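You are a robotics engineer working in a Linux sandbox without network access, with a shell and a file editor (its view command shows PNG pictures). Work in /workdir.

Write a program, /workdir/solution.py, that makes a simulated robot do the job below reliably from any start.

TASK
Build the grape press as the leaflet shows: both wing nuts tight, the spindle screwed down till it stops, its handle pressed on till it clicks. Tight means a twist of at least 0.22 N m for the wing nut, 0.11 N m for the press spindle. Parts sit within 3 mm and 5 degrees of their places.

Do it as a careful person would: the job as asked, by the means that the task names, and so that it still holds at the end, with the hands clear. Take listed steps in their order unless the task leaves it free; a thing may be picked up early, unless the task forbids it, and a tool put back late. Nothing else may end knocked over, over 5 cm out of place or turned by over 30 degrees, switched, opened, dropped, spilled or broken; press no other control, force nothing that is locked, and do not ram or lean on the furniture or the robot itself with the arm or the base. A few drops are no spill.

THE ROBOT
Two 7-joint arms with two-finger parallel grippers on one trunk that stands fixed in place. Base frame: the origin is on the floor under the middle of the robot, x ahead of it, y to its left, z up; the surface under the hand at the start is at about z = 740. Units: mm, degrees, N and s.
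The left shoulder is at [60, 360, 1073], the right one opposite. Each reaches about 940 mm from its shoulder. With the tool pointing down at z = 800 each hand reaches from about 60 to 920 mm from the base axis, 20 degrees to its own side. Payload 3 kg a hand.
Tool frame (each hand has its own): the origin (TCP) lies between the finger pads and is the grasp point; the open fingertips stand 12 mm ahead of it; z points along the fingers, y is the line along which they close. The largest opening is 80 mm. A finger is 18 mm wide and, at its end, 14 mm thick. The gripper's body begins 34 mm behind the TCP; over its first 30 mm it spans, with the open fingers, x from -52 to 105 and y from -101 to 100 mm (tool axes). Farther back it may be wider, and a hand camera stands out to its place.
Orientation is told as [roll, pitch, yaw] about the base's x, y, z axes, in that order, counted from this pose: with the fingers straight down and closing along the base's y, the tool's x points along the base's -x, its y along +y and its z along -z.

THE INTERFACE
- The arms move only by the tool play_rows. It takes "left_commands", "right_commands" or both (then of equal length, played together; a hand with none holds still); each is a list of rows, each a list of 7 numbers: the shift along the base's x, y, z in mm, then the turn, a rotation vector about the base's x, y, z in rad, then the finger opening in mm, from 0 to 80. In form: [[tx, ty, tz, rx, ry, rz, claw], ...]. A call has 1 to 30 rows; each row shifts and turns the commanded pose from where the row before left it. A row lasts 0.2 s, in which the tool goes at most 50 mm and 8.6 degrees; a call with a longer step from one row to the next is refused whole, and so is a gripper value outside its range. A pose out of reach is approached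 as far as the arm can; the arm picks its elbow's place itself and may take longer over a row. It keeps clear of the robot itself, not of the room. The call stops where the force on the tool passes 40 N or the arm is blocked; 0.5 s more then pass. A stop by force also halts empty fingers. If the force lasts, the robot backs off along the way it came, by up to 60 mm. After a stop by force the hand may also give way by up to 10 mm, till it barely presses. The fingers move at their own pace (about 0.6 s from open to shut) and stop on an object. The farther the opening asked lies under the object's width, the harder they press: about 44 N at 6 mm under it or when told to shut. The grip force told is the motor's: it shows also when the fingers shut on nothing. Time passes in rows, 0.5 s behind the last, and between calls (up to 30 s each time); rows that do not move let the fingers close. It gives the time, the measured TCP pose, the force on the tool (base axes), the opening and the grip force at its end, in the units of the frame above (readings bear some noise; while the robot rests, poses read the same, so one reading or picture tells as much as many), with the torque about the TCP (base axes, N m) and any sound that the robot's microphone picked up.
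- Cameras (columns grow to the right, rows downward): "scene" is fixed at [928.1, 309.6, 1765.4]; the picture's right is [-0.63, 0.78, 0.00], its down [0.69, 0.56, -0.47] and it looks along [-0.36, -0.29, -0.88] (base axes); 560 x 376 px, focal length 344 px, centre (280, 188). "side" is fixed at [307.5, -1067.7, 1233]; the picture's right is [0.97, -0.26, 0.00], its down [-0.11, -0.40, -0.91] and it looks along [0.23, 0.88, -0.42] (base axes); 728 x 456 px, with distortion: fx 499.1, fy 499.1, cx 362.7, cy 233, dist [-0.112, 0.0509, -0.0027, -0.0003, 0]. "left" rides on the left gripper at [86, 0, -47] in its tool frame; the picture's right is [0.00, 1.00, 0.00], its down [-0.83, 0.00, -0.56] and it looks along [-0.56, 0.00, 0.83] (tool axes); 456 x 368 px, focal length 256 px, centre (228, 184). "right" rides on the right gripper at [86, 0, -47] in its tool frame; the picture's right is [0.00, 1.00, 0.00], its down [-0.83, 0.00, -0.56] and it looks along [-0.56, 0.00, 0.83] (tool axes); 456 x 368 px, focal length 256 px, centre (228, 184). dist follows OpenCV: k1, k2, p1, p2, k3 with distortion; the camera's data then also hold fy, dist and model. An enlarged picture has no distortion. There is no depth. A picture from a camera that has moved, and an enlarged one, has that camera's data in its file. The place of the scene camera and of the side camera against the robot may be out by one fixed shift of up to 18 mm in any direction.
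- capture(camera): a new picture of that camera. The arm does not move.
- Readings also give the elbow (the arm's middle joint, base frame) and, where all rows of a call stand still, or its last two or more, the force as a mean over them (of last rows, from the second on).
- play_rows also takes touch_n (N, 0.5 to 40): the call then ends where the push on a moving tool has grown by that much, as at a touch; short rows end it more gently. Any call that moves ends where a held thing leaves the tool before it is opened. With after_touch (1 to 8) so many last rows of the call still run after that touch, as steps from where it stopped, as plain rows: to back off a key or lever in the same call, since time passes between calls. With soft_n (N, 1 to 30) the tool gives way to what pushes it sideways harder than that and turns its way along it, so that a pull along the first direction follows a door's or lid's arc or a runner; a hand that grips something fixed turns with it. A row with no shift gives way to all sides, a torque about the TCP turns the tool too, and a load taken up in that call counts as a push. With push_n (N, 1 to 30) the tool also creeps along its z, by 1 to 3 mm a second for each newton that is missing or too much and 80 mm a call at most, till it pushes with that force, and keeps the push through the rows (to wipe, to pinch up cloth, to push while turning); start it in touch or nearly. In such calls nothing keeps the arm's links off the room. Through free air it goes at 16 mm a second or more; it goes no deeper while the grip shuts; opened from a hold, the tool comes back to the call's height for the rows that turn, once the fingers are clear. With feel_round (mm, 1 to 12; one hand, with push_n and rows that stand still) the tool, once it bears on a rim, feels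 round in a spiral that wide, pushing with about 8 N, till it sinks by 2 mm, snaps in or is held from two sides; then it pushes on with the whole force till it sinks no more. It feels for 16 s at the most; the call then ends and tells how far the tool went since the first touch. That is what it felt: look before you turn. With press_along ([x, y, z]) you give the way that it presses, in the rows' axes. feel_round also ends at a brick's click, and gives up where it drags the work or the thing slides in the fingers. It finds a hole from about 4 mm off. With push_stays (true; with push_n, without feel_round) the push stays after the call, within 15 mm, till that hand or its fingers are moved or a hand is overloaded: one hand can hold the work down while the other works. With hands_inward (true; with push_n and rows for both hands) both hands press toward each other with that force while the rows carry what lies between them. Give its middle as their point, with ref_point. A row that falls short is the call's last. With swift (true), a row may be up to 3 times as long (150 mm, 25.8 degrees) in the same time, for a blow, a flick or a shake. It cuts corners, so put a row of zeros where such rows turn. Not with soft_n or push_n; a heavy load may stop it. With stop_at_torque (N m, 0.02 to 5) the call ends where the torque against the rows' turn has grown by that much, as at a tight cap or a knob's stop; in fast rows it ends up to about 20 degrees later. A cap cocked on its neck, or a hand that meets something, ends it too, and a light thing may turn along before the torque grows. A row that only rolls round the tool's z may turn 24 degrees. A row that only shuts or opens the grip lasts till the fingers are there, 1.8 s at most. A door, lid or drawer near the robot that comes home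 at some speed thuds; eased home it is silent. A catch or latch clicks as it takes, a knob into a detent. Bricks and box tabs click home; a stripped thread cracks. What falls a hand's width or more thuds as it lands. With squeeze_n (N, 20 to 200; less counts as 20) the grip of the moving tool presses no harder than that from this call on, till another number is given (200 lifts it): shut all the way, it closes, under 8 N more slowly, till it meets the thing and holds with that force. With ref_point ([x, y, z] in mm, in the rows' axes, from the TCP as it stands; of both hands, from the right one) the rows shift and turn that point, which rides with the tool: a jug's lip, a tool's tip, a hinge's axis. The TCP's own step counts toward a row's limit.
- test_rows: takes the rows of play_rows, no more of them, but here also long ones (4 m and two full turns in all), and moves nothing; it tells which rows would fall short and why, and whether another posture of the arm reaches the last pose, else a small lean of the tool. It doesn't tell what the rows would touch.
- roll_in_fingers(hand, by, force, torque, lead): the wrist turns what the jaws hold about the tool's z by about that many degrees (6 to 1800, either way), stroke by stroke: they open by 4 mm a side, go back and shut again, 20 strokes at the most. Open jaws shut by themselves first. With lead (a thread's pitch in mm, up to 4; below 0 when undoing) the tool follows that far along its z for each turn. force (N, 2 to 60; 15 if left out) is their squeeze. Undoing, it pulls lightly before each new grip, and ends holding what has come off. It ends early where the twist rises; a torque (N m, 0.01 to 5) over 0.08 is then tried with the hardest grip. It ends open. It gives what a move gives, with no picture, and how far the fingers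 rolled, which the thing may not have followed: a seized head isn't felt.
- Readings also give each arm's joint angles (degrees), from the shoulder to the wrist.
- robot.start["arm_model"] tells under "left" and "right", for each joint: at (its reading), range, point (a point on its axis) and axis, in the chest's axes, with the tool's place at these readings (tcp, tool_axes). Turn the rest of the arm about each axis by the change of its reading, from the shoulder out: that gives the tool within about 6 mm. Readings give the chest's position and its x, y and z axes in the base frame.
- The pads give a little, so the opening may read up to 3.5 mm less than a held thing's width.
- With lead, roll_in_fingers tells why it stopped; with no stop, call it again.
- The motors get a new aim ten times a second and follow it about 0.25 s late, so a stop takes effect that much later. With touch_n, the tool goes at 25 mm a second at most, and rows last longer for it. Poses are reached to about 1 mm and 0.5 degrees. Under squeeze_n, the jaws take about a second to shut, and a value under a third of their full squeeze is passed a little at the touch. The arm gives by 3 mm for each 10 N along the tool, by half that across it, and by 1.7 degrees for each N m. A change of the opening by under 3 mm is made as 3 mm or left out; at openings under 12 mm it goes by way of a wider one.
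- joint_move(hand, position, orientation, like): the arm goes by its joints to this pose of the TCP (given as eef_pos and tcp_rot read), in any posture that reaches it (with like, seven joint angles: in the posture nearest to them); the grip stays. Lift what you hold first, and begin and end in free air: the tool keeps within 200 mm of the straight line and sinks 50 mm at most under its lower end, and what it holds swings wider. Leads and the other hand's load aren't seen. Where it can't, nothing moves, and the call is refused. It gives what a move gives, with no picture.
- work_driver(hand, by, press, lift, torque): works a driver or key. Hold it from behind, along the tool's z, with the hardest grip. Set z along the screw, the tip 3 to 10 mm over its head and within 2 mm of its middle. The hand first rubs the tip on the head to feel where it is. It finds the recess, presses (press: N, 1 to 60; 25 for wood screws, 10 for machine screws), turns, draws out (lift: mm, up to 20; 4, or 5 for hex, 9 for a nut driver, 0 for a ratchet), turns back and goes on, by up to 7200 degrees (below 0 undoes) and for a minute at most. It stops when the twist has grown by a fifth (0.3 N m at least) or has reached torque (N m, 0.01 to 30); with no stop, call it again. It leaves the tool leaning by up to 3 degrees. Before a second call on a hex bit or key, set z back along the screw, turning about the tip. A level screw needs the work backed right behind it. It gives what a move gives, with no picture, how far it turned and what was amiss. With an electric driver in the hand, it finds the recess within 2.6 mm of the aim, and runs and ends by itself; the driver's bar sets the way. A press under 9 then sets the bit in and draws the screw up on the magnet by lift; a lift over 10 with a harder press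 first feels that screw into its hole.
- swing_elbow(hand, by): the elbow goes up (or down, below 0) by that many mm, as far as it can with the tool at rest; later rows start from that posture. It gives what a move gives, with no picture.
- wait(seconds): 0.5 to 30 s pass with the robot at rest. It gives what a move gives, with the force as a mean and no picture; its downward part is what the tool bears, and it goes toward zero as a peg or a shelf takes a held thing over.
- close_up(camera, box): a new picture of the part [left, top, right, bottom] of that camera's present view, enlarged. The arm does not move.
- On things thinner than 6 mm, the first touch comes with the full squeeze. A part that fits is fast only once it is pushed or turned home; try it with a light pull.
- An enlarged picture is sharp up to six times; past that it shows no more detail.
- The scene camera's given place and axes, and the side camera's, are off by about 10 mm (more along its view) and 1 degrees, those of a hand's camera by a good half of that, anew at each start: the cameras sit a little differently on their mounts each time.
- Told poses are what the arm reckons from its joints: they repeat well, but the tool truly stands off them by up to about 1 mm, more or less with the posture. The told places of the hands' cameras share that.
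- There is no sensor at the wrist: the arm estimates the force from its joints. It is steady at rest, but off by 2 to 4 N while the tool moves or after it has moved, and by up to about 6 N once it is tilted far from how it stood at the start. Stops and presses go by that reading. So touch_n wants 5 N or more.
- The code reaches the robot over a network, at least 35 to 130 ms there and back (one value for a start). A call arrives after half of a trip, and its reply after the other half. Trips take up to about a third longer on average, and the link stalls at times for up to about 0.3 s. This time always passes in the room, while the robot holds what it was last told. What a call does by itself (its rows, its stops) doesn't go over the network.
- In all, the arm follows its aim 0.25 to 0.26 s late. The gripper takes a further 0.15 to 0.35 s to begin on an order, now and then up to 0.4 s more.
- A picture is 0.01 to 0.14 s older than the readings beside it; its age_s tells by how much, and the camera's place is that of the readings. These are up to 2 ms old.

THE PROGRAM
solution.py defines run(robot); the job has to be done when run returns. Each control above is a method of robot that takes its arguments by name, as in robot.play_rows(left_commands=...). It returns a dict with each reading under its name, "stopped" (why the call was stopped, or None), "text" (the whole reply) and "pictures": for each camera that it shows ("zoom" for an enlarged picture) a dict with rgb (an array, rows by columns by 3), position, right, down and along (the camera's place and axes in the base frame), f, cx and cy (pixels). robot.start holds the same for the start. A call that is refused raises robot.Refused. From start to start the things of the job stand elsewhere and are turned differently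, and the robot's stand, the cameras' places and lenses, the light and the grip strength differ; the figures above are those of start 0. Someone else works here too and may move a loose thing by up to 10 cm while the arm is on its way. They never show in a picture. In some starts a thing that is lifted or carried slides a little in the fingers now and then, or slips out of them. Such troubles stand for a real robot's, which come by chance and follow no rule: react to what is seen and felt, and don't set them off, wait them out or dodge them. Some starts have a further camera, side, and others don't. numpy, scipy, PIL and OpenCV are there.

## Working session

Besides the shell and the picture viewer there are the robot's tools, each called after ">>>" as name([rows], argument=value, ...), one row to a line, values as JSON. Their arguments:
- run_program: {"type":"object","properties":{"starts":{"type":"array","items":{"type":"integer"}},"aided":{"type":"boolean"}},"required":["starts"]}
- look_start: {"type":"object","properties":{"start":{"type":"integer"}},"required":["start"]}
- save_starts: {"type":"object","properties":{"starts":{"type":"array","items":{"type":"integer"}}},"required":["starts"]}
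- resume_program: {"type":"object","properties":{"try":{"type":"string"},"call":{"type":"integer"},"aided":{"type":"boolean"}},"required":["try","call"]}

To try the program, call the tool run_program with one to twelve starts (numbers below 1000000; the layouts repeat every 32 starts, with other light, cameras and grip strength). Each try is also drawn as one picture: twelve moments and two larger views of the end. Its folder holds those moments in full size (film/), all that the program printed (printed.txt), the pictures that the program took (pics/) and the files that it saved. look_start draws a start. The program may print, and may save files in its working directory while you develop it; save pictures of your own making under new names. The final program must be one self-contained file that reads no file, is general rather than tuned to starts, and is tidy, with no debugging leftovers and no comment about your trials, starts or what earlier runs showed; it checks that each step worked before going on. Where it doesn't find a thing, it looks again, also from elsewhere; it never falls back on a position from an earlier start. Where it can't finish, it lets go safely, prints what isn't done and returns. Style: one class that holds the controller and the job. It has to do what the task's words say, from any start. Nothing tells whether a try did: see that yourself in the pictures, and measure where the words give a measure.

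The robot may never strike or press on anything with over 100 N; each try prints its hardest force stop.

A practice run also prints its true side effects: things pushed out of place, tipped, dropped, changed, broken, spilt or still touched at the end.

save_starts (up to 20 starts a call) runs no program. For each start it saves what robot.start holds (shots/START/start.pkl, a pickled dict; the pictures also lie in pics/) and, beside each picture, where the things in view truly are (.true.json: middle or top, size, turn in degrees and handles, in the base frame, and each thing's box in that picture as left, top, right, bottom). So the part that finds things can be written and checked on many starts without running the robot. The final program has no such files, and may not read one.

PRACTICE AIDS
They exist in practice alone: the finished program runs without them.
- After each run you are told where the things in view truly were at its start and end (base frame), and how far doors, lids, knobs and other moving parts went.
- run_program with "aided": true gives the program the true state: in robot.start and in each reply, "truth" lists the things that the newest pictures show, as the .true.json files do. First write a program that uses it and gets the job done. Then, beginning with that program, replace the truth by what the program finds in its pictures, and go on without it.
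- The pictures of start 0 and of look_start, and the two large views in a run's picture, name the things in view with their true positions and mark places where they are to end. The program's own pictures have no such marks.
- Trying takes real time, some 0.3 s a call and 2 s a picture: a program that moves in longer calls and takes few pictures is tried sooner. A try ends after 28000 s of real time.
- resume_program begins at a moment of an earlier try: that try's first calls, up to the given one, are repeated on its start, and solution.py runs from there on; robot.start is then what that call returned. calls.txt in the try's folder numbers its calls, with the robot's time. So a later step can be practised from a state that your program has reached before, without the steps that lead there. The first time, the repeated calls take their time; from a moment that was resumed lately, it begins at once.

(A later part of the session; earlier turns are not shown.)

```bash
cd /workdir; cat src/g_robot.py
```

```text
# Camera stops of the survey as (x, y, yaw) from the press base, for the left hand and mirrored for the right.
SURVEY = [(-250, 490, -40), (-250, 260, 0), (-60, 350, 0), (-10, 540, -90), (170, 440, -140), (130, 230, -175),
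          (120, 260, -70), (30, 130, 55), (-220, 60, 50), (-150, 230, -80)]
# Views of the base that calibrate a camera: the hand's yaw from the arm's direction, its pitch and the distance.
CALIBRATION = [(-180, 5, 330), (-115, 25, 290), (-45, 0, 340), (25, 15, 300), (90, 10, 330)]


class PressBuilder:
    """Builds the grape press with the robot's two hands, one at work at a time."""

    def __init__(self, robot):
        self.robot = robot
        self.reading = dict(robot.start)
        self.arms = {hand: arm_of(robot.start["arm_model"][hand], robot.start["chest position"]) for hand in HANDS}
        self.opening = {hand: 80.0 for hand in HANDS}
        self.mount = {hand: np.eye(4) for hand in HANDS}
        self.tint = {hand: bench_tint([robot.start["pictures"][hand]["rgb"]]) for hand in HANDS}
        self.hand, self.held = "right", None
        self.aim = self.pose()
        self.fixed, self.loose, self.bench = [], [], None
        self.mapped, self.inspected, self.heard = None, None, ""
        self.doubts, self.doubted, self.shunned, self.searches = [], [], [], 0
        self.bound_for, self.balks = self.aim, []

    # What is known of the scene.

    def things(self, but=None):
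        return [thing for thing in self.fixed + self.loose if thing is not but]

    def first(self, kind):
        return next((thing for thing in self.fixed if thing.kind == kind), None)

    def relief(self, but=None):
        key = b"".join(thing.frame.tobytes() for thing in self.things(but))
        if self.mapped is None or self.mapped[0] != key:
            self.mapped = key, relief_of(self.things(but))
        return self.mapped[1]

    # Moving the hand that is at work.

    def call(self, control, **arguments):
        reply = getattr(self.robot, control)(**arguments)
        self.reading.update(reply)
        self.heard += str(reply.get("heard") or "")
        self.trace(control, arguments, reply)  #D
        return reply

    def read(self, name):
        return np.array(self.reading[f"{self.hand}_{name}"])

    def pose(self):
        rotation = Rotation.from_euler("xyz", self.read("tcp_rot"), degrees=True)
        return shift(self.read("eef_pos")) @ spin(rotation.as_rotvec()) @ DOWN

    def play(self, frames, rest=0, **options):
        """Moves the tool's aim through the frames and lets it rest for some rows.  Tells why it was stopped, or None."""
        opening = self.opening[self.hand]
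        rows = rows_of(self.aim, frames, opening) + [[0.0] * 6 + [opening]] * rest
        for first in range(0, len(rows), 30):
            reply = self.call("play_rows", **{self.hand + "_commands": rows[first:first + 30]}, **options)
            if reply["stopped"] or "out of reach" in reply["text"]:
                self.aim = self.pose()
                if not reply["stopped"]:
                    raise RuntimeError("the arm fell short")
                return reply["stopped"]
        self.aim = self.pose() if "push_n" in options else [self.aim, *frames][-1]
        return None

    def jaws(self, opening):
        self.opening[self.hand] = float(opening)
        self.play([], rest=1)

    def feel_toward(self, goal, force=8):
        """Moves slowly in a straight line, slowest near its end.  Tells whether it touched something."""
        frames = path(self.aim, goal, 2.5)
        return bool(self.play(frames[3:-6:4] + frames[-6:], touch_n=force))

    def glide(self, frames, rest=0):
        """Moves through free air, and raises where the tool does not arrive."""
        goal = [self.aim, *frames][-1]
        for _ in range(3):
            stopped = self.play(frames, rest)
            miss = max(gap_between(self.pose(), goal), 1.5 * angle_between(self.pose(), goal))
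            if stopped or not 2 < miss < 15:
                break
            self.aim = self.pose()
            frames = path(self.aim, goal, 10)
        if stopped or miss > 5:
            raise RuntimeError(stopped or "the arm is held up")

    def posture(self, hand, frame, margin=6.0):
        return posture_for(self.arms[hand], SIDE[hand], frame, margin)

    def room_aside(self, hand, tool, joints):
        """How much room a hand and its wrist have to spare beside the two shoulders."""
        body, wrist = carry(tool, hand_skin(50)[1][::5])[:, :2], arm_pose(self.arms[hand], joints)[2][5][:2]
        own, other = (self.arms[side].shoulder[:2] for side in sorted(HANDS, key=lambda side: side != hand))
        return min(np.linalg.norm(body - own, axis=1).min() - 115, np.linalg.norm(body - other, axis=1).min() - 140,
                   np.linalg.norm(wrist - other) - 265)

    def balk_cost(self, hand, tool):
        """A cost for each time that the hand has had trouble at such a frame, or near it."""
        aways = [(np.linalg.norm((frame - tool)[:2, 3]), angle_between(frame, tool)) for side, frame in self.balks if side == hand]
        return sum(12 * (gap < 30 and angle < 25) + 3 * (gap < 100) for gap, angle in aways)

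    def within_reach(self, frame):
        """The frame, moved toward or away from the shoulder as far as the arm needs."""
        outward = turn("z", bearing(self.arms[self.hand], frame))[:3, 0]
        moved = (shift(outward * step) @ frame for step in sorted(range(-400, 201, 20), key=abs))
        return next((near for near in moved if self.posture(self.hand, near, 12) is not None), None)

    def safe_level(self):
        """The level that is over all loose things, wherever they may be."""
        if self.first("leaflet") is None:
            return BENCH_Z + 290
        tops = [carry(thing.frame, SHAPES[thing.kind].corners)[:, 2].max() for thing in self.loose if thing is not self.held]
        tops += [BENCH_Z + SHAPES[kind].corners[:, 2].max() for kind in ("stand", *self.missing())]
        return min(max(tops), BENCH_Z + 95) + 20

    def over(self, frame, more=0):
        """The frame, raised till the arm and what it holds are well over everything, or by more than that."""
        points = [*hand_skin(round(max(self.opening[self.hand], 50)))]
        if self.held:
            points.append(carry(inverse(self.held.grip.frame), SHAPES[self.held.kind].skin))
        points = carry(frame, np.vstack(points))
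        joints = self.posture(self.hand, frame)
        if joints is not None:
            points = np.vstack([points, wrist_skin(self.arms[self.hand], joints)])
        rise = max(self.safe_level() - points[:, 2].min(), -headroom(self.relief(self.held)[-1], points))
        return shift(0, 0, max(0, rise + more)) @ frame

    def travel(self, goal, rest=0):
        """Takes the tool round the shoulder and over all that is in the way, to a frame that is over everything."""
        start, posture, self.bound_for = self.aim, self.posture(self.hand, goal), goal
        roll = 0.0 if posture is None else np.degrees(posture[6]) - self.read("joint angles")[6]
        frames = [start, *path(start, goal, 38, SIDE[self.hand] * roll, self.arms[self.hand])]
        rises, rows = np.array([self.over(frame)[2, 3] - frame[2, 3] for frame in frames]), np.arange(len(frames))
        needs = np.where(rises > 2, rises + [frame[2, 3] for frame in frames], 0)
        heights = (needs - 25 * np.maximum(np.abs(rows - rows[:, None]) - 1, 0)).max(axis=1)
        frames = [shift(0, 0, max(0, height - frame[2, 3])) @ frame for frame, height in zip(frames, heights)]
        self.glide(path(start, frames[0], 20) + frames[1:] + path(frames[-1], goal, 20), rest)
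        if self.wound_up() > 20:
            self.raise_elbow(rest)

    def raise_elbow(self, rest):
        """Swings the elbow up.  The tool dips while it swings, so it is lifted for that."""
        start = self.aim
        self.glide(path(start, self.over(start, 50), 20))
        with suppress(self.robot.Refused):
            self.call("swing_elbow", hand=self.hand, by=400)
        self.glide(path(self.aim, start, 20), rest)

    def wound_up(self):
        """How far the shoulder's joints are from those of the easy posture."""
        easy = self.posture(self.hand, self.aim)
        return 0.0 if easy is None else np.abs(np.degrees(easy) - self.read("joint angles"))[:3].max()

    def park(self):
        """Takes the hand out of the way and unwinds the arm.  Where the usual way is barred, the arm goes by its joints."""
        goal = tool_frame((250, 680 * SIDE[self.hand], 1130))
        try:
            self.travel(goal)
        except RuntimeError:
            self.play(path(self.aim, shift(0, 0, max(0, goal[2, 3] - self.aim[2, 3])) @ self.aim, 20))
        if self.aim[2, 3] > goal[2, 3] - 30 and (self.wound_up() > 20 or gap_between(self.aim, goal) > 5):
            with suppress(self.robot.Refused):
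                self.call("joint_move", hand=self.hand, position=goal[:3, 3].tolist(), orientation=[0, 0, 0],
                          like=np.degrees(self.posture(self.hand, goal)).tolist())
            self.aim = self.pose()
        if gap_between(self.aim, goal) > 30:
            raise RuntimeError("the arm does not get out of the way")

    def work_with(self, hand):
        if hand != self.hand or self.wound_up() > 70:
            self.park()
        if hand != self.hand:
            self.hand = hand
            self.aim = self.pose()

    # Looking.

    def view_of(self, picture):
        view = make_view(picture, self.tint[self.hand], self.mount[self.hand])
        view.screens = [(FINGERS[side], self.pose() @ shift(0, side * self.read("finger_gap") / 2, 0)) for side in (-1, 1)]
        return view

    def snap(self):
        return self.view_of(self.call("capture", camera=self.hand)["pictures"][self.hand])

    def enlarge(self, box):
        return self.view_of(self.call("close_up", camera=self.hand, box=[float(edge) for edge in box])["pictures"]["zoom"])

    def fine_view(self):
        view = self.snap()
        width, height = view.size // 2
        return mosaic(view, [self.enlarge((left, top, left + width, top + height)) for left in (0, width) for top in (0, height)])

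    def zoom_on(self, view, points, border=6):
        """An enlarged picture of the part of a view that holds the points."""
        pixels = np.clip(project(view, points)[0], 0, view.size)
        low, high = pixels.min(0) - border, pixels.max(0) + border
        size = view.size * np.clip(((high - low) / view.size).max(), 1 / 5, 1)
        if size[0] > 0.85 * view.size[0]:
            return view
        corner = np.clip((low + high - size) / 2, 0, view.size - size)
        zoom = self.enlarge((*corner, *(corner + size)))
        (left, top), (right, bottom) = np.round([corner, corner + size]).astype(int)
        zoom.bench[0] = view.bench[0] + np.log((zoom.rgb.mean() + 6) / (view.rgb[top:bottom, left:right].mean() + 6))
        return zoom

    def stops_round(self, points, distance, count, but=None):
        """Frames of the tool whose camera sees the points, from directions as unlike as can be."""
        middle, options = points.mean(axis=0), []
        for yaw in range(0, 360, 30):
            for pitch in (15, -10, 35):
                tool = self.over(tool_for_sight(middle, distance, yaw, pitch))
                joints, eye = self.posture(self.hand, tool, 12), carry(tool, CAMERA)
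                if joints is not None and unit(middle - eye) @ tool[:3, :3] @ SIGHT > 0.92 and self.room_aside(self.hand, tool, joints) > 40:
                    seen = unhidden(Item(frame=shift(eye)), points, placed(self.things(but))).mean()
                    worth = seen + 0.3 * (pitch == 15) - 0.1 * self.balk_cost(self.hand, tool)
                    options.append(Item(tool=tool, sight=unit(middle - eye), roll=joints[6], merit=worth))
        chosen = []
        for _ in range(min(count, len(options))):
            chosen.append(max(options, key=lambda stop: stop.merit + 2 * min(
                [np.linalg.norm(stop.sight - other.sight) for other in chosen] + [0.6])))
        return [stop.tool for stop in sorted(chosen, key=lambda stop: stop.roll, reverse=self.read("joint angles")[6] > -45)]

    def nearest_hand(self, point):
        """The hand that is best placed to look at a point."""
        return min(HANDS, key=lambda hand: np.linalg.norm(self.arms[hand].shoulder - point) - 150 * (hand == self.hand))

    def go_look(self, stop):
        """Travels to a stop of the camera, or as far as the arm gets."""
        try:
            self.travel(stop, rest=3)
        except RuntimeError:
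            if self.reading["stopped"]:
                raise
            self.balks.append((self.hand, stop))
            self.play([], rest=3)

    def locate_base(self):
        """Where the red pan of the press stands out as a disc."""
        grid = np.dstack(np.meshgrid(np.arange(150, 950, 4.0), np.arange(-600, 600, 4.0), BENCH_Z + 57))
        radius = np.hypot(*np.mgrid[-28:29, -28:29])
        disc, ring = radius < 19, (radius > 22) & (radius < 28)
        for hand, y in (("left", 30), ("right", -30), ("right", -330), ("left", 330)):
            self.work_with(hand)
            self.go_look(tool_for_camera((530, y, 1290), 0, 32))
            view = self.snap()
            self.tint[hand] = view.bench[1:] = bench_tint([view.raw])
            pixels = project(view, grid)[0]
            red = cv2.remap(paint_likeness(RED, tones(smoothed(view.rgb, 1)) - view.bench), np.float32(pixels), None, cv2.INTER_LINEAR)
            scores = cv2.filter2D(red * in_picture(view, pixels), -1, disc / disc.sum() - ring / ring.sum())
            if scores.max() > 0.4:
                return grid.reshape(-1, 3)[scores.argmax()]
        raise RuntimeError("the press base is not in sight")

    def survey_views(self, middle, variant=0):
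        """Fine views of the bench on the working hand's side of the press; each variant has stops of its own."""
        side, views = SIDE[self.hand], []
        stops = SURVEY + np.random.default_rng(variant).uniform(-1, 1, (len(SURVEY), 3)) * (70, 70, 25) * bool(variant)
        for x, y, yaw in stops[::1 if abs(self.pose()[1, 3] - middle[1]) > 350 else -1]:
            stop = self.within_reach(tool_for_camera((middle[0] + x, middle[1] + side * y, 1135), side * yaw, 14))
            if stop is not None:
                self.go_look(self.over(stop))
                views.append(self.fine_view())
        return views

    def calibration_views(self, middle):
        side, views = SIDE[self.hand], []
        for yaw, pitch, distance in CALIBRATION[::-side]:
            stop = tool_for_sight(middle, distance, heading(middle - self.arms[self.hand].shoulder) + side * yaw, pitch)
            stop = self.within_reach(self.over(stop))
            if stop is not None:
                self.go_look(stop)
                views.append(self.snap())
                views.append(self.zoom_on(views[-1], middle + lathe((85, 0))))
        return views

    def survey(self):
        """Finds the base, calibrates both cameras on it, and finds the bench and all that is on it."""
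        middle, views, bases = self.locate_base(), [], []
        for hand in sorted(HANDS, key=lambda hand: hand != self.hand):
            self.work_with(hand)
            if views:
                wide, near = self.survey_views(middle), self.calibration_views(middle)
            else:
                near, wide = self.calibration_views(middle), self.survey_views(middle)
            self.tint[hand] = bench_tint([view.raw for view in wide])
            for view in near + wide:
                view.bench[1:] = self.tint[hand]
            bases.append(calibrate(list({id(view): view for view in near + wide}.values()), shift(*middle[:2], BENCH_Z)))
            self.note(f"calibrated {hand} {show(bases[-1].frame)} {bases[-1].score:.2f}")  #D
            if bases[-1].score < 0.42:
                raise RuntimeError("the press base does not look as it should")
            self.mount[hand] = inverse(wide[0].told) @ wide[0].frame
            views += wide + near[::2]
        base = shift(*np.mean([found.frame[:2, 3] for found in bases], axis=0), BENCH_Z)
        base = base @ turn("z", np.mean([heading(found.frame[:, 0]) for found in bases]))
        self.bench = bench_top(views, base)
        self.fixed = [Item(kind="base", frame=base, resting=True), *find_leaflet(views, base)]
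        self.take_stock(views, *self.bench)

    def take_stock(self, views, low, high, top=112):
        """Checks the loose things between two corners against the views, and looks there for what is missing."""
        for thing in list(self.loose):
            if inside_by((low, high), middle_of(thing)) > 20:
                near = best_views(views, carry(thing.frame, probes_of(thing.kind).inner[:12]), 6)
                seen = prove(near, thing, 4, placed(self.things(thing)), 250)
                if seen.score < 0.7 * PROOF[thing.kind]:
                    self.note(f"gone {thing.kind} {show(thing.frame)} {seen.score:.2f}")  #D
                    self.forget(thing)
        low, high = np.maximum(low, self.bench[0]), np.minimum(high, self.bench[1])
        box, strictness = (np.r_[low, BENCH_Z], np.r_[high, BENCH_Z + top]), 1 - 0.05 * self.searches
        for thing in find_things(views, self.missing(), self.things(), self.bench, *box, strictness):
            thing.frame, thing.shut_in, thing.moves, thing.looks = tidied(thing.kind, thing.frame), None, 0, 0
            (self.fixed if thing.kind in FIXTURES else self.loose).append(thing)
            self.note(f"found {thing.kind} {show(thing.frame)} {thing.score:.2f} {'' if thing.resting else 'free'}")  #D

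    def forget(self, thing):
        self.loose = [other for other in self.loose if other is not thing]

    def lose(self, thing, point):
        """Forgets where a thing is, and notes where to look for it."""
        self.forget(thing)
        self.doubts.append(point)

    def look_round(self, point):
        """Takes stock of the things round a point."""
        self.work_with(self.nearest_hand(point))
        self.opening[self.hand], views = 80.0, []
        for stop in self.stops_round(np.r_[point[:2], BENCH_Z + 30] + lathe((90, 0), sides=8), 360, 5):
            self.go_look(stop)
            views.append(self.fine_view())
        self.keep("round", views, point)  #D
        by_press = np.linalg.norm((point - self.first("base").frame[:3, 3])[:2]) < 220
        self.take_stock(views, point[:2] - 160, point[:2] + 160, 250 if by_press else 112)

    def look_everywhere(self, variant):
        views = []
        for hand in sorted(HANDS, key=lambda hand: hand != self.hand):
            self.work_with(hand)
            self.opening[hand] = 80.0
            views += self.survey_views(self.first("base").frame[:3, 3], variant)
        self.keep("everywhere", views)  #D
        self.take_stock(views, *self.bench)

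    def close_view(self, thing):
        return self.zoom_on(self.snap(), carry(thing.frame, SHAPES[thing.kind].corners), 16)

    def bar_for(self, kind):
        """The least score of a close look.  It sinks where parts of a kind fail it, for the light may be poor."""
        return PROOF[kind] * (1.2 - 0.12 * min(self.doubted.count(kind), 3))

    def inspect(self, thing):
        """Corrects a loose thing's frame by looks from three sides.  Raises where it isn't there."""
        self.work_with(self.nearest_hand(middle_of(thing)))
        views = []
        for stop in self.stops_round(carry(thing.frame, probes_of(thing.kind).inner[:30]), 210, 3, thing):
            self.go_look(stop)
            views.append(self.close_view(thing))
        others = placed(self.things(thing))
        seen = max((prove(views, guess, reach, others) for guess in [thing, *lookalikes(thing)] for reach in (3, 9)), key=merit)
        self.keep("inspect", views, thing, seen)  #D
        self.note(f"inspect {thing.kind} {seen.score:.2f} {show(thing.frame)} -> {show(seen.frame)} {len(views)} {'' if seen.resting else 'free'}")  #D
        if seen.score < self.bar_for(thing.kind):
            self.doubted.append(thing.kind)
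            self.lose(thing, middle_of(thing))
            raise RuntimeError(f"the {thing.kind} is not where it was")
        thing.frame, thing.resting, self.inspected = tidied(thing.kind, seen.frame), seen.resting, thing

    def confirm(self, thing):
        """Checks a loose thing's frame by one close look, or by more where that leaves a doubt.  Tells whether it held good."""
        view, others = self.close_view(thing), placed(self.things(thing))
        near, far = (prove([view], thing, reach, others) for reach in (2.5, 9))
        moved = far.score > near.score + 0.1
        self.keep("confirm", [view], thing, far if moved else near)  #D
        self.note(f"confirm {thing.kind} {near.score:.2f} {delta(thing.frame, near.frame)} far {far.score:.2f} {delta(thing.frame, far.frame)}")  #D
        thing.looks += 1
        if thing is self.inspected and thing.looks > 2:
            return True
        if moved or near.score < self.bar_for(thing.kind) * (0.5 if thing is self.inspected else 1):
            self.inspect(thing)
            return False
        if thing.resting and thing is not self.inspected:
            thing.frame = tidied(thing.kind, near.frame)
        return True
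```

```bash
cd /workdir; cat src/h_job.py
```

```text
    # Planning.

    def hold_cost(self, hand, tool, opening, relief, stroke=0):
        """What it costs to have a hand at a frame, to turn it there by a stroke and to lift it; inf where it can't be."""
        if lean_of(tool) > 61 or hand_headroom(relief, tool, opening) < -0.6:
            return np.inf
        joints = self.posture(hand, tool)
        aside = -1 if joints is None else self.room_aside(hand, tool, joints)
        if aside < 0:
            return np.inf
        wrist = wrist_skin(self.arms[hand], joints)
        if headroom(relief[1], wrist) < 5:
            return np.inf
        if any(self.posture(hand, shift(0, 0, rise) @ tool, 2) is None for rise in (90, max(0, 1000 - tool[2, 3]))):
            return np.inf
        turned = joints if not stroke else self.posture(hand, nudged(tool, np.radians([0, 0, 0, 0, 0, -stroke]), tool[:3, 3]))
        if turned is None or abs(turned[6] - joints[6]) > np.pi:
            return np.inf
        limits = np.degrees(np.abs(self.arms[hand].limits - np.array([joints, turned])[..., None]).min(axis=(0, 2)))
        strain = max(0, 25 - (limits - (0, 0, 0, 20, 0, 0, 0)).min())
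        tight = sum(hand_headroom(relief, tool, opening, grade) < -0.6 for grade in (1, 2))
        return (3 * tight + 0.2 * strain + 0.2 * max(0, 30 - headroom(relief[3], wrist)) + 0.15 * max(0, 60 - aside)
                + self.balk_cost(hand, tool))

    def picks(self, thing, suits, relief, slides):
        """The ways to pick a thing up with the grips that suit, each with the least that it costs; cheapest first."""
        if thing is self.held:
            yield from [Item(hand=self.hand, grip=thing.grip, slide=np.zeros(3), least=0, cost=0)] * bool(suits(thing.grip))
            return
        options = []
        for grip in filter(suits, all_grips(thing.kind)):
            tool = thing.frame @ grip.frame
            if tool[2, 2] < -0.49 and abs(tool[2, 1]) < 0.57:
                least = grip.cost + 0.12 * lean_of(tool) + 12 * abs(tool[2, 1])
                options += [(least + 2 * (hand != self.hand), hand, grip) for hand in HANDS
                            if np.linalg.norm(carry(tool, (0, 0, -207)) - self.arms[hand].shoulder) < 810]
        for least, hand, grip in sorted(options, key=lambda option: option[0]):
            fitted = grip_with_room(thing, grip, relief)
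            cost = self.hold_cost(hand, thing.frame @ fitted.frame, fitted.opening, relief) if fitted else np.inf
            for slide in slides * bool(cost < np.inf):
                if not slide.any() or self.hold_cost(hand, shift(slide) @ thing.frame @ fitted.frame, grip.width, relief) < np.inf:
                    yield Item(hand=hand, grip=fitted, slide=slide, least=least, cost=least + cost + fitted.cost - grip.cost)
                    break

    def best_move(self, kind, picks, seats, relief):
        """The cheapest of the picks together with a seat that it reaches, or None."""
        best, costs = Item(cost=np.inf), {}
        for pick in picks if seats else ():
            if pick.least + 1.5 + min(seat.cost for seat in seats) > best.cost:
                break
            opening = pick.grip.width + 9
            for seat in seats * (seats[0].tips or hand_passes(seats[0].frame, kind, pick.grip.frame, opening)):
                for yaw in seat.yaws:
                    goal = seat.frame @ turn("z", yaw)
                    tool = goal @ pick.grip.frame
                    least = pick.cost + seat.cost + 0.12 * lean_of(tool)
                    if least + 0.5 < best.cost:
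                        key = pick.hand, opening, (np.round(tool, 1) + 0.0).tobytes()
                        if key not in costs:
                            costs[key] = self.hold_cost(pick.hand, tool, opening - 1, relief, seat.stroke)
                        if least + costs[key] < best.cost and least + costs[key] + seat.onward() < best.cost:
                            best = Item(**{**vars(pick), "seat": seat, "goal": goal, "cost": least + costs[key] + seat.onward()})
        return best if best.cost < np.inf else None

    def open_places(self, kind):
        """The places on the press that still lack a part of this kind."""
        taken = [thing.frame[:2, 3] for thing in self.fixed if thing.kind == kind]
        places = [self.first("base").frame @ place for place in STEPS[kind].places]
        return [place for place in places if all(np.linalg.norm(place[:2, 3] - other) > 15 for other in taken)]

    def press_to_come(self, kind):
        """The parts that the press will have gained when the last one of a kind is due."""
        kinds = list(STEPS)[:list(STEPS).index(kind) + (kind in COUNTS)]
        return [Item(kind=earlier, frame=place) for earlier in kinds for place in self.open_places(earlier)]

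    def press_seats(self, kind):
        step = STEPS[kind]
        return [Item(place=place, frame=place @ shift(0, 0, step.stop), entry=step.entry - step.stop, cost=0, onward=lambda: 0,
                     yaws=ROUND if kind in ("nut", *ALIKE) else (0, 180), stroke=FIRST_STROKE * (kind in THREADS), tips=False)
                for place in self.open_places(kind)]

    def mounting_hands(self, thing):
        """The hands that could take a part to the press, were it well placed for them."""
        grips = [Item(**{**vars(grip), "frame": grip.frame @ shift(0, 0, -2)}) for grip in all_grips(thing.kind)
                 if grip.mounts and grip.pitch < 16][:20]
        return [hand for hand in HANDS if self.best_move(thing.kind, [Item(hand=hand, grip=grip, least=0, cost=0) for grip in grips],
                                                         self.press_seats(thing.kind), self.relief(thing))]

    def bench_seats(self, thing, rest, tips):
        """Free places on the bench where a thing can rest so, or tip over, and from where a hand can take it on to the press."""
        body, base = SHAPES[thing.kind], self.first("base").frame[:3, 3]
        relief = relief_of(self.things(thing) + self.press_to_come(thing.kind))
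        hands = self.mounting_hands(thing) or HANDS
        ways = [turn("z", yaw) @ shift(carry(rest, body.middle) * (-1, -1, 0)) @ rest for yaw in range(0, 360, 30)]
        spots, spares = free_spots(relief, self.bench, [carry(way, body.skin) for way in ways])
        reaches = np.array([np.linalg.norm(spots - self.arms[hand].shoulder[:2], axis=1) for hand in hands])
        strain = np.abs(reaches - 540).min(axis=0)
        from_press, from_here = (np.linalg.norm(spots - point[:2], axis=1) for point in (base, middle_of(thing)))
        costs = (0.1 * np.maximum(100 - spares, 0) + 0.006 * (from_press + from_here) + 0.02 * np.maximum(strain - 60, 0)
                 + 0.1 * np.maximum(230 - from_press, 0) + 0.2 * np.maximum(100 - from_here, 0) + 1000 * ((strain > 200) | (spares < 18)))
        costs += sum(100 * (np.linalg.norm(spots - spot, axis=1) < 100) for spot in self.shunned)
        grips = sorted(all_grips(thing.kind), key=lambda grip: max(lean_of(rest @ grip.frame), grip.pitch) + 3 * grip.cost
                       + 100 * abs((rest @ grip.frame)[2, 1]))[:2 * (not tips)]

        def onward(frame):
            fitted = filter(None, (grip_with_room(Item(kind=thing.kind, frame=frame), grip, relief) for grip in grips))
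            return min([self.hold_cost(hand, frame @ grip.frame, grip.opening, relief) for grip in fitted for hand in hands] + [40 * (not tips)])

        seats = []
        while len(seats) < 120 and costs.min() < 1000:
            best = costs.min(axis=0).argmin()
            for way, cost in zip(ways, costs[:, best]):
                frame = shift(*spots[best], BENCH_Z) @ way
                seats += [Item(place=None, frame=frame, entry=0, cost=cost, onward=cache(partial(onward, frame)),
                               yaws=(0,), stroke=0, tips=tips)] * bool(cost < 1000)
            costs[:, np.linalg.norm(spots - spots[best], axis=1) < 90] = 1000
        return seats

    def move_to_bench(self, thing, rest, tips, relief, slides):
        """The best move that brings a thing to the bench, to rest so or to tip over from there.  Or None."""
        def suits(grip):
            tool = rest @ grip.frame
            if tool[2, 2] > -0.49 or not tips:
                return tool[2, 2] < -0.49 and abs(tool[2, 1]) < 0.57
            return carry(tool, box_corners(hand_boxes(grip.width + 8)))[..., 2].min() > -2

        picks = list(islice(self.picks(thing, suits, relief, slides), 12))
        return self.best_move(thing.kind, picks, self.bench_seats(thing, rest, tips), relief) if picks else None

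    def plan(self, thing, mount):
        """The next move for a thing: to its place if that is asked for and can be, else to where it is better to take,
        and more upright if that can be.  None where it can't be picked up."""
        kind, relief = thing.kind, self.relief(thing)
        slides = ways_out(thing, self.fixed, self.loose) if thing is not self.held else []
        if mount:
            move = self.best_move(kind, self.picks(thing, lambda grip: grip.mounts, relief, slides), self.press_seats(kind), relief)
            if move:
                return move
        rests = [tidied(kind, rest) for rest in probes_of(kind).rests if kind != "spindle" or 60 < tilt_of(rest) < 95]
        rests = [max(rest, rest @ turn("z", 180), key=lambda way: way[2, :3] @ thing.frame[2, :3]) for rest in rests]
        nearest = max(rests, key=lambda rest: rest[2, :3] @ thing.frame[2, :3])
        ways = [(rest, False) for rest in sorted(rests, key=tilt_of) if rest is not nearest and tilt_of(rest) < tilt_of(thing.frame) - 45]
        if kind in ("beam", "nut", "handle") and tilt_of(nearest) > 45:
            ways += [(frame, True) for frame in tipping_frames(thing)]
        ways.insert(len(ways) * bool(tilt_of(nearest) > 1), (nearest, False))
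        return next(filter(None, (self.move_to_bench(thing, rest, tips, relief, slides) for rest, tips in ways)), None)

    def ease_of(self, thing, others):
        """The least that it costs to pick a thing up from among some others."""
        picks = self.picks(thing, lambda grip: True, relief_of(others), ways_out(thing, self.fixed, []))
        return min((pick.cost for pick in islice(picks, 10)), default=np.inf)

    def gets_shut_in(self, thing):
        """Whether the growing press will make a part much harder to pick up."""
        if thing.shut_in is None:
            later = self.ease_of(thing, self.fixed + self.press_to_come(thing.kind))
            thing.shut_in = later > 9 and later >= self.ease_of(thing, self.fixed) + 4
        return thing.shut_in

    def plan_drag(self, thing):
        """A move that drags a thing, under the shut fingertips, to where it can be picked up.  Or None."""
        relief, points, near = self.relief(thing), skin_of(thing), neighbours(thing, self.things(), 110)
        touches = list(islice(((hand, tool) for tool in touches_on(thing) for hand in HANDS
                               if self.hold_cost(hand, tool, 0, relief) < np.inf), 40))
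        room = cv2.distanceTransform(np.uint8(relief[0] < points[:, 2].min() + 3), cv2.DIST_L2, 3) * CELL
        slides = [length * turn("z", yaw)[:3, 0] for length in (25, 45, 75) for yaw in range(0, 360, 20)]
        slides.sort(key=lambda slide: 0.15 * np.linalg.norm(slide) - np.minimum(room[cells_of(points + slide)], 40).mean())
        for slide in slides:
            ways = (touch for touch in touches if all(
                self.hold_cost(touch[0], shift(share * slide) @ touch[1], 0, relief) < np.inf for share in (1, 0.3, 0.6)))
            if inside_by(self.bench, points + slide).min() > 20 and slides_free(points, slide, near) and (way := next(ways, None)):
                if self.ease_of(Item(kind=thing.kind, frame=shift(slide) @ thing.frame), self.fixed) < np.inf:
                    return Item(hand=way[0], grip=Item(frame=inverse(thing.frame) @ way[1], opening=0), slide=slide, seat=None)
        return None

    def move_toward(self, thing, due, depth):
        """The thing to move, with its move, so as to get on with a thing: itself, or what is in its way.  Or None."""
        close = neighbours(thing, self.loose, 110)
        in_way = [other for other in neighbours(thing, close, 60) if catches_on(skin_of(thing), other, 0)]
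        if not in_way:
            move = self.plan(thing, thing.kind == due)
            if not move and depth and self.ease_of(thing, self.fixed) == np.inf:
                move = self.plan_drag(thing)
            if move:
                return thing, move
            if depth and self.ease_of(thing, self.fixed) < self.ease_of(thing, self.things(thing)):
                in_way = sorted(close, key=lambda other: self.ease_of(thing, [one for one in self.things(thing) if one is not other]))
        options = (self.move_toward(other, due, depth - 1) for other in in_way if depth and other.moves < 3)
        return next(filter(None, options), None)

    def next_move(self, due):
        """The thing to move next, with its move, while parts of a kind are due.  Or None."""
        parts = [thing for thing in self.loose if thing.kind == due]
        for thing in sorted(filter(self.gets_shut_in, self.loose), key=lambda thing: thing.kind != due):
            option = self.move_toward(thing, due, 2)
            if option:
                return option
        options = list(filter(None, (self.move_toward(thing, due, 0) for thing in parts if tilt_of(thing.frame) < 20)))
        if options:
            return min(options, key=lambda option: option[1].cost + 5 * (option[1].hand != self.hand) + 30 * (option[1].seat.place is None))
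        return next(filter(None, (self.move_toward(thing, due, depth) for depth in (0, 2) for thing in parts)), None)
```

```bash
cd /workdir; cat src/i_handle.py src/j_run.py src/z_dev.py
```

```text
    # Handling.

    def grips(self, thing):
        """Whether the jaws hold something as wide as the thing's grip.  A nut may turn in a grip that only moves it."""
        width = thing.grip.width
        narrowest = min(width, 18) if thing.kind == "nut" and not thing.grip.mounts else width
        return max(narrowest - 4.5, 1.2) < self.read("finger_gap") < width + 2.5

    def check_hold(self):
        """Measures how the held thing sits in the fingers."""
        held, tool = self.held, self.pose()
        held.frame = tool @ inverse(held.grip.frame)
        if not self.grips(held):
            raise RuntimeError(f"the {held.kind} has slipped")
        views = [self.close_view(held)]
        seen = fit_held(views, SHAPES[held.kind], held.frame, tool, 2 if held.kind in ("nut", "handle") else 0.3, placed(self.things(held)))
        self.keep("hold", views, held, seen)  #D
        self.note(f"hold {held.kind} {seen.score:.2f} len {seen.length:.0f} {delta(held.frame, seen.frame, tool)} gap {self.read('finger_gap')}")  #D
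        if seen.score > 0.25:
            held.frame, held.grip.frame = seen.frame, inverse(seen.frame) @ tool

    def hover(self, hand, tool, opening):
        self.work_with(hand)
        self.opening[hand] = float(opening)
        self.travel(self.over(tool), rest=3)

    def descend(self, tool, force=8):
        """Goes straight down to a frame, or till it touches.  Gives the height that is left."""
        above = shift(0, 0, self.aim[2, 3] - tool[2, 3]) @ tool
        if gap_between(self.aim, above) > 0.2 or angle_between(self.aim, above) > 0.2:
            self.glide(path(self.aim, above, 10))
        self.feel_toward(tool, force)
        return self.pose()[2, 3] - tool[2, 3]

    def lift_off(self):
        self.glide(path(self.aim, self.over(self.aim), 15), rest=3)

    def let_go(self, opening):
        if self.pose()[2, 3] > self.aim[2, 3] + 1.2:
            self.play([shift(0, 0, self.pose()[2, 3] - self.aim[2, 3]) @ self.aim])
        self.jaws(opening)
        self.held = None

    def pick(self, thing, move):
        tool = thing.frame @ move.grip.frame
        left = self.descend(tool)
        if left > 3.5:
            raise RuntimeError(f"something is in the way to the {thing.kind}")
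        if self.aim[2, 3] > tool[2, 3] + 0.1:
            self.play([shift(0, 0, 1.5) @ self.aim])
        self.jaws(0)
        thing.grip = Item(**vars(move.grip))
        thing.grip.frame = thing.grip.frame @ shift(carry(inverse(tool), self.pose()[:3, 3]) * (1, 0, 1))
        if not self.grips(thing):
            raise RuntimeError(f"the fingers missed the {thing.kind}")
        self.held = thing
        way = [shift(0, 0, 1.5) @ self.aim, shift(move.slide + (0, 0, 1.5)) @ self.aim] if move.slide.any() else []
        for stop in way + [shift(move.slide + (0, 0, 30)) @ self.aim]:
            if self.feel_toward(stop, 16):
                raise RuntimeError(f"the {thing.kind} has caught on something")
        self.lift_off()
        self.check_hold()

    def drag(self, thing, move):
        if self.descend(shift(0, 0, -4) @ thing.frame @ move.grip.frame) > 7:
            raise RuntimeError(f"something is in the way to the {thing.kind}")
        self.lose(thing, middle_of(thing) + move.slide / 2)
        self.play([self.aim] * 5 + path(self.aim, shift(move.slide) @ self.aim, 3), push_n=10)
        self.glide(path(self.aim, shift(0, 0, 50) @ self.over(self.aim), 15))

    def sight_seat(self, move):
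        """The frame that the held thing is to get, as the camera sees the press from close by."""
        if move.seat.place is None:
            return move.goal
        guide = self.first(STEPS[self.held.kind].guide)
        view = self.close_view(guide)
        seen = fit([view], SHAPES[guide.kind], guide.frame, freedom(1.5, 1, 0.5, 0), 4, placed(self.things(guide)))
        self.keep("seat", [view], guide, seen)  #D
        self.note(f"seat {guide.kind} {seen.score:.2f} len {seen.length:.0f} {delta(guide.frame, seen.frame)}")  #D
        return seen.frame @ inverse(guide.frame) @ move.goal if seen.score > 0.3 else move.goal

    def insert(self, move):
        """Lowers the held thing onto its seat from just over it.  Tells whether it got there."""
        thing, above = self.held, shift(0, 0, move.seat.entry + 8)
        self.feel_toward(above @ move.goal @ thing.grip.frame)
        self.play([], rest=2)
        self.check_hold()
        goal = self.sight_seat(move)
        tool = goal @ thing.grip.frame
        self.glide(path(self.aim, above @ tool, 10))
        if move.seat.place is None:
            return self.descend(shift(0, 0, 0 if move.seat.tips else -4) @ tool, 7) < 10
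        for _ in range(5):
            left = self.pose()[2, 3] - tool[2, 3]
            self.feel_toward(shift(0, 0, -left - 3 * (thing.kind != "sleeve")) @ self.aim, 14)
            self.note(f"put {thing.kind} {delta(tool, self.pose())} F {self.read('force')}")  #D
            if self.pose()[2, 3] - tool[2, 3] < 2.8:
                return True
            if self.read("force")[2] > 6 or self.pose()[2, 3] - tool[2, 3] > left - 1.5:
                self.play([], rest=3, push_n=14, feel_round=3, press_along=[0, 0, -1])
                self.check_hold()
                self.note(f"FELT {thing.kind} left {thing.frame[2, 3] - goal[2, 3]:.1f} {delta(tool, self.pose())} F {self.read('force')}")  #D
                tool = shift(0, 0, goal[2, 3] - thing.frame[2, 3]) @ self.pose()
                if thing.frame[2, 3] - goal[2, 3] > move.seat.entry - 2:
                    break
        return self.pose()[2, 3] - tool[2, 3] < 2.8

    def put(self, move):
        thing, place = self.held, move.seat.place
        self.travel(self.over(shift(0, 0, move.seat.entry + 8) @ move.goal @ thing.grip.frame))
        self.heard = ""
        if not self.insert(move):
            self.shunned += [move.goal[:2, 3]] * (place is None)
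            raise RuntimeError(f"the {thing.kind} does not go down to its seat")
        if move.seat.stroke:
            self.play([nudged(self.aim, share * np.r_[0, 0, -1.5, 0, 0, -np.radians(move.seat.stroke)], move.goal[:3, 3])
                       for share in np.linspace(0.1, 1, 10)], stop_at_torque=0.5)
        released = self.pose() @ inverse(thing.grip.frame)
        self.let_go(thing.grip.width + 9)
        if move.seat.tips:
            self.lose(thing, self.aim[:3, 3])
            self.feel_toward(self.aim @ shift(0, 0, -35), 16)
            return self.lift_off()
        if place is None:
            thing.frame, thing.resting, thing.shut_in = tidied(thing.kind, move.goal), True, False
        else:
            rise = STEPS[thing.kind].stop * (thing.kind in DRIVEN)
            yaw = heading((inverse(place) @ released)[:, 0]) * (thing.kind == "nut")
            thing.frame, thing.resting = place @ shift(0, 0, rise) @ turn("z", yaw), False
        self.lift_off()
        if place is None:
            self.confirm(thing)
        elif not self.is_there(thing):
            self.inspect(thing)

    def is_there(self, thing):
        """Whether a close look shows a part of the press sitting where it is thought to be."""
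        view = self.close_view(thing)
        seen = track([view], SHAPES[thing.kind], thing.frame, freedom(3, 3, 3, 3), placed(self.things(thing)))
        self.keep("seated", [view], thing, seen)  #D
        self.note(f"seated {thing.kind} {seen.score:.2f} len {seen.length:.0f} {delta(thing.frame, seen.frame)}")  #D
        return seen.score > 0.8 * PROOF[thing.kind] and sits(thing.kind, seen.frame, thing.frame)

    def set_down(self):
        """Lowers what the jaws hold onto a free part of the bench, however it sits, and lets go of it."""
        thing, start = self.held, self.aim
        outline = carry(start @ inverse(thing.grip.frame), SHAPES[thing.kind].skin) - start[:3, 3]
        spots, (spare,) = free_spots(self.relief(thing), self.bench, [outline])
        costs = np.linalg.norm(spots - start[:2, 3], axis=1) + 3 * np.maximum(100 - spare, 0)
        floor = BENCH_Z + 3 - min(carry(start, points)[:, 2].min() for points in hand_skin(40))
        lows = (shift(*(spot - start[:2, 3]), floor) @ start for spot in spots[spare > 18][np.argsort(costs[spare > 18])])
        low = next((low for low in lows if self.hold_cost(self.hand, low, 40, self.relief(thing)) < np.inf), None)
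        if low is None:
            raise RuntimeError(f"there is no room to put the {thing.kind} down")
        self.travel(self.over(low))
        self.descend(low, 7)
        self.let_go(min(self.read("finger_gap") + 20, 80))
        self.lose(thing, low[:3, 3])
        self.lift_off()

    # Screwing and pressing.

    def twist(self, by, sink=0.0, pace=15):
        """The frames that roll the tool, clockwise as seen from above, while it sinks."""
        shares = np.linspace(0, 1, int(abs(by) // pace) + 2)[1:]
        return [shift(0, 0, -sink * share) @ self.aim @ turn("z", by * share) for share in shares]

    def stroke_left(self, hand, roll, stroke):
        """How much is left, at this angle of the last joint, of a stroke in the middle of that joint's range."""
        return stroke / 2 + SIDE[hand] * (roll - np.degrees(self.arms[hand].limits[6].mean()))

    def tighten(self, thread):
        """Turns on in small steps.  Tells whether the twist got as high as it should; the arm's give measures it too."""
        twists = [0.0]
        told = []  #D
        for _ in range((310 - thread.stroke) // 10):
            self.play(self.twist(5), rest=3)
            give = wrap(heading(self.pose()[:, 0]) - heading(self.aim[:, 0]))
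            twists.append((give / GIVE + self.read("ft_torque")[2]) / 2)
            told.append(f"{give / GIVE:.2f}/{self.read('ft_torque')[2]:.2f}")  #D
            if min(twists[-2:]) > thread.torque:
                break
        self.note(f"tighten {' '.join(told)} gap {self.read('finger_gap')}")  #D
        return min(twists[-2:]) > thread.torque

    def screw_grip(self, thing):
        """The hand and the grip, square on a nut's hub or on the spindle's collar, for the longest first stroke."""
        thread, relief, options = THREADS[thing.kind], self.relief(thing), []
        for hand, yaw in product(HANDS, ROUND if thing.kind in ALIKE else (0, 180)):
            grip = tool_frame((0, 0, thread.spot), yaw)
            joints = self.posture(hand, thing.frame @ grip, 12)
            if joints is not None:
                left = self.stroke_left(hand, np.degrees(joints[6]), thread.stroke)
                cost = self.hold_cost(hand, shift(0, 0, 6) @ thing.frame @ grip, thread.opening, relief)
                options.append((cost + 0.02 * abs(left - thread.stroke) + 6 * (hand != self.hand) + 50 * (left < 30), hand, grip))
        if not options:
            raise RuntimeError(f"the {thing.kind} is out of reach")
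        return min(options, key=lambda option: option[0])[1:]

    def sight_screwed(self, thing):
        """Measures the height and the yaw of a nut or of the spindle on the press."""
        views, others, winged = [self.close_view(thing)], placed(self.things(thing)), thing.kind == "nut"
        guesses = [thing.place @ shift(0, 0, rise) @ turn("z", yaw)
                   for rise in np.arange(0, STEPS[thing.kind].stop + 1, 4) for yaw in range(0, 180 if winged else 1, 20)]
        fits = [fit(views, SHAPES[thing.kind], guess, freedom(0.7, 2, 10 * winged, 0), 4, others) for guess in [thing.frame, *guesses]]
        seen = max(fits, key=lambda found: found.score + 0.05 * (found is fits[0]))
        self.keep("height", views, thing, seen)  #D
        self.note(f"height {thing.kind} {seen.score:.2f} {delta(thing.frame, seen.frame)} over {seen.frame[2, 3] - thing.place[2, 3]:.1f} first {fits[0].score:.2f}")  #D
        if seen.score > PROOF[thing.kind]:
            thing.frame = seen.frame

    def screw_home(self, thing):
        """Screws a nut or the spindle down, stroke by stroke, till it is tight."""
        thread, planned = THREADS[thing.kind], thing.frame
        hand, grip = self.screw_grip(thing)
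        self.hover(hand, planned @ grip, thread.opening)
        self.sight_screwed(thing)
        if angle_between(thing.frame, planned) > 20:
            return
        if self.descend(thing.frame @ grip) > 4:
            raise RuntimeError(f"something is in the way to the {thing.kind}")
        lowest, tight, turned = thing.place[2, 3] + thread.spot, False, 0
        top = max(self.aim[2, 3] - 1, lowest)
        while not tight and turned < (top - lowest + 4) / thread.pitch * 360:
            by = self.stroke_left(hand, self.read("joint angles")[6], thread.stroke)
            if by < 25:
                self.jaws(thread.opening)
                back = self.twist(-thread.stroke + by * (thing.kind in ALIKE), pace=23)
                self.glide([shift(0, 0, 2) @ frame for frame in [self.aim, *back]] + back[-1:])
                by = thread.stroke + by * (thing.kind not in ALIKE)
            self.jaws(0)
            if not -5 < self.read("finger_gap") - thread.width < 8:
                raise RuntimeError(f"the fingers missed the {thing.kind}")
            start, sink = self.aim, self.aim[2, 3] - max(lowest, top - (turned + by) * thread.pitch / 360)
            if self.play(self.twist(by, sink), stop_at_torque=0.1 + thread.torque * 0.6):
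                tight = self.tighten(thread)
            turned += max(10, wrap(heading(start[:, 0]) - heading(self.aim[:, 0]) - 160) + 160)
        self.note(f"turned {turned:.0f} tight {tight}")  #D
        tight = tight or self.tighten(thread)
        thing.frame = thing.place @ turn("z", heading((inverse(thing.place) @ self.pose())[:, 0]) * (thing.kind == "nut"))
        before = self.pose(), self.read("ft_torque")[2]  #D
        self.let_go(thread.opening)
        self.note(f"sprang {delta(before[0], self.pose())} Tz {before[1]} -> {self.read('ft_torque')[2]}")  #D
        self.lift_off()
        self.sight_screwed(thing)
        if not tight or thing.frame[2, 3] - thing.place[2, 3] > 2.5:
            raise RuntimeError(f"the {thing.kind} is not tight")
        thing.home = True

    def press_home(self, thing):
        """Presses on the handle's hub with the shut fingertips till it clicks."""
        relief = self.relief(thing)
        tools = [(hand, thing.place @ tool_frame((0, 0, 31.8), yaw)) for hand in HANDS for yaw in ROUND]
        hand, tool = min(tools, key=lambda way: self.hold_cost(*way, 0, relief) + 6 * (way[0] != self.hand))
        if not self.clicked():
            self.hover(hand, tool, 0)
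            self.descend(tool)
        for _ in range(14):
            if self.clicked() or self.read("force")[2] > 34:
                break
            self.play([shift(0, 0, -2) @ self.aim], rest=2)
            self.note(f"press {delta(tool, self.pose())} F {self.read('force')} {self.heard}")  #D
        self.lift_off()
        if not self.clicked():
            raise RuntimeError("the handle has not clicked")
        thing.frame, thing.home = thing.place, True

    def clicked(self):
        return "snap" in self.heard or "click" in self.heard

    # The job.

    def due(self):
        """The kind of part that the leaflet asks for next, or None."""
        return next((kind for kind in STEPS if self.open_places(kind)), None)

    def missing(self):
        kinds = [thing.kind for thing in self.things()]
        return [kind for kind in PROOF for _ in range(COUNTS.get(kind, 1) - kinds.count(kind))]

    def note_seated(self):
        """Counts the loose parts that sit on their places as parts of the press."""
        for thing in list(self.loose):
            rise = (STEPS[thing.kind].entry - 5) * (thing.kind in DRIVEN)
            for place in self.open_places(thing.kind):
                if thing is not self.held and sits(thing.kind, thing.frame, place, rise):
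                    self.forget(thing)
                    local = inverse(place) @ thing.frame
                    thing.frame = place @ shift(0, 0, np.clip(local[2, 3], 0, rise)) @ turn("z", heading(local[:, 0]) * (thing.kind == "nut"))
                    thing.place, thing.home = place, not rise
                    self.fixed.append(thing)
                    self.doubted = []
                    self.note(f"MOUNTED {thing.kind}")  #D

    def search(self):
        """Looks for what is missing, each time in another way."""
        self.searches += 1
        if self.searches % 3 == 2:
            self.look_round(self.first("base").frame[:3, 3])
        else:
            self.look_everywhere(self.searches)

    def move_part(self, due):
        option = self.next_move(due)
        if option is None:
            stuck = next(thing for thing in self.loose if thing.kind == due)
            if stuck is not self.inspected:
                return self.inspect(stuck)
            self.lose(stuck, middle_of(stuck))
            raise RuntimeError(f"no {due} can be picked up")
        thing, move = option
        self.note(f"plan {thing.kind} {show(thing.frame)} {move.hand} lean {lean_of(thing.frame @ move.grip.frame):.0f} slide {move.slide.round()}" + (f" w{move.grip.width} /{lean_of(move.goal @ move.grip.frame):.0f} to {show(move.goal)} cost {move.cost:.0f}" if move.seat else " DRAG"))  #D
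        if (tilt_of(thing.frame) > 5 or not thing.resting) and thing is not self.inspected:
            return self.inspect(thing)
        self.hover(move.hand, thing.frame @ move.grip.frame, move.grip.opening)
        if self.confirm(thing):
            self.inspected, thing.looks = None, 0
            thing.moves += 1
            if move.seat is None:
                return self.drag(thing, move)
            self.pick(thing, move)
            self.put(move)

    def step(self):
        """Does the next thing that the job needs.  Tells whether there was one."""
        if self.bench is None:
            self.survey()
            return True
        self.note_seated()
        self.save()  #D
        due, missing = self.due(), self.missing()
        unfinished = next((thing for thing in self.fixed if thing.kind in STEPS and not thing.home), None)
        self.searches *= bool(missing)
        if self.held:
            self.held.moves += 1
            move = self.grips(self.held) and self.plan(self.held, self.held.kind == due and self.held.moves % 3 != 0)
            self.put(move) if move else self.set_down()
        elif self.doubts:
            self.look_round(self.doubts.pop())
        elif unfinished:
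            self.screw_home(unfinished) if unfinished.kind in THREADS else self.press_home(unfinished)
        elif due is None:
            return False
        elif missing and not self.searches or not any(thing.kind == due for thing in self.loose):
            if self.searches >= 6:
                return False
            self.search()
        else:
            self.move_part(due)
        return True

    def recover(self):
        """After a trouble: gets the hand clear, and notes where to look."""
        self.aim, barred = self.pose(), "out of reach" in self.reading["text"]
        gap, low = self.read("finger_gap"), self.over(self.aim)[2, 3] - self.aim[2, 3] > 5
        if self.held and gap < 1.2:
            self.lose(self.held, self.aim[:3, 3])
            self.held = None
        else:
            self.balks.append((self.hand, self.bound_for))
            self.doubts += [self.aim[:3, 3]] * bool(low and not self.held)
        if not self.held and not self.opening[self.hand]:
            self.jaws(min(gap + 9, 80))
        self.feel_toward(self.over(self.aim), 25)
        if barred:
            self.park()

    def undone(self):
        if self.bench is None:
            return list(STEPS)
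        homes = [thing.kind for thing in self.fixed if thing.kind in STEPS and thing.home]
        return [kind for kind in STEPS if homes.count(kind) < COUNTS.get(kind, 1)]

    def run(self):
        troubles, upset = 0, False
        for _ in range(160):
            try:
                if upset:
                    self.recover()
                elif troubles > 24 or not self.step():
                    break
                upset = False
            except (RuntimeError, self.robot.Refused) as trouble:
                self.note(f"TROUBLE {str(trouble)[:150]} @{traceback.extract_tb(trouble.__traceback__)[2].name}>{traceback.extract_tb(trouble.__traceback__)[-2].name}")  #D
                troubles, upset = troubles + 1, not upset
        with suppress(RuntimeError, self.robot.Refused):
            if self.held:
                self.set_down()
            self.park()
        print("Not done: " + ", ".join(self.undone()) if self.undone() else "The press is built.")


def run(robot):
    PressBuilder(robot).run()


import pickle, os, time, traceback  #D
def show(T): return '(%.1f %.1f %.1f y%.1f t%.1f)' % (*T[:3, 3], heading(T[:3, 0]) if tilt_of(T) < 45 else heading(T[:3, 2]), tilt_of(T))  #D
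def delta(a, b, axes=None):  #D
    R = np.eye(3) if axes is None else axes[:3, :3]; p = a[:3, 3] if axes is None else axes[:3, 3]; D = b @ inverse(a)  #D
    return 'd[%.1f %.1f %.1f|%.1f %.1f %.1f]' % (*((carry(D, p) - p) @ R), *(np.degrees(rotvec_of(D)) @ R))  #D
def _note(self, s):  #D
    with open('log.txt', 'a') as f: f.write('%d %.0f %s\n' % (getattr(self, 'calls', 0), self.reading['clock'], s))  #D
def _trace(self, control, arguments, reply):  #D
    self.calls = getattr(self, 'calls', 0) + 1  #D
    if control in ('capture', 'close_up'): return  #D
    a = {k: (len(v) if k.endswith('commands') else v) for k, v in arguments.items()}  #D
    with open('trace.txt', 'a') as f: f.write('%d %.1f %s %s | %s %s F%s T%s gap %s J%s | %s\n' % (self.calls, self.reading['clock'], control, a, self.read('eef_pos').tolist(), self.read('tcp_rot').tolist(), self.read('force').tolist(), self.read('ft_torque').tolist(), self.read('finger_gap'), self.read('joint angles').round().astype(int).tolist(), reply.get('stopped')))  #D
    with open('text.txt', 'a') as f: f.write('== %d\n%s\n' % (self.calls, '\n'.join(l for l in reply['text'].split('\n') if not l.startswith(('left_', 'right_', 'chest', 'clock')))))  #D
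def _keep(self, name, views, *more):  #D
    os.makedirs('kept', exist_ok=True); pickle.dump((views, more, self.things()), open('kept/%d_%s.pkl' % (self.calls, name), 'wb'))  #D
def _save(self):  #D
    os.makedirs('state', exist_ok=True)  #D
    pickle.dump({k: v for k, v in vars(self).items() if k not in ('robot', 'mapped', 'reading')} | {'reading': {k: v for k, v in self.reading.items() if k != 'pictures'}, 'mapped': None}, open('state/%d.pkl' % self.calls, 'wb'))  #D
def resumed(robot, tr, call):  #D
    j = PressBuilder.__new__(PressBuilder); j.__dict__.update(pickle.load(open(f'/workdir/runs/{tr}/state/{call}.pkl', 'rb'))); j.robot = robot; j.reading.update(robot.start); j.aim = getattr(j, 'aim', j.pose()); return j  #D
PressBuilder.note, PressBuilder.trace, PressBuilder.keep, PressBuilder.save = _note, _trace, _keep, _save  #D
```

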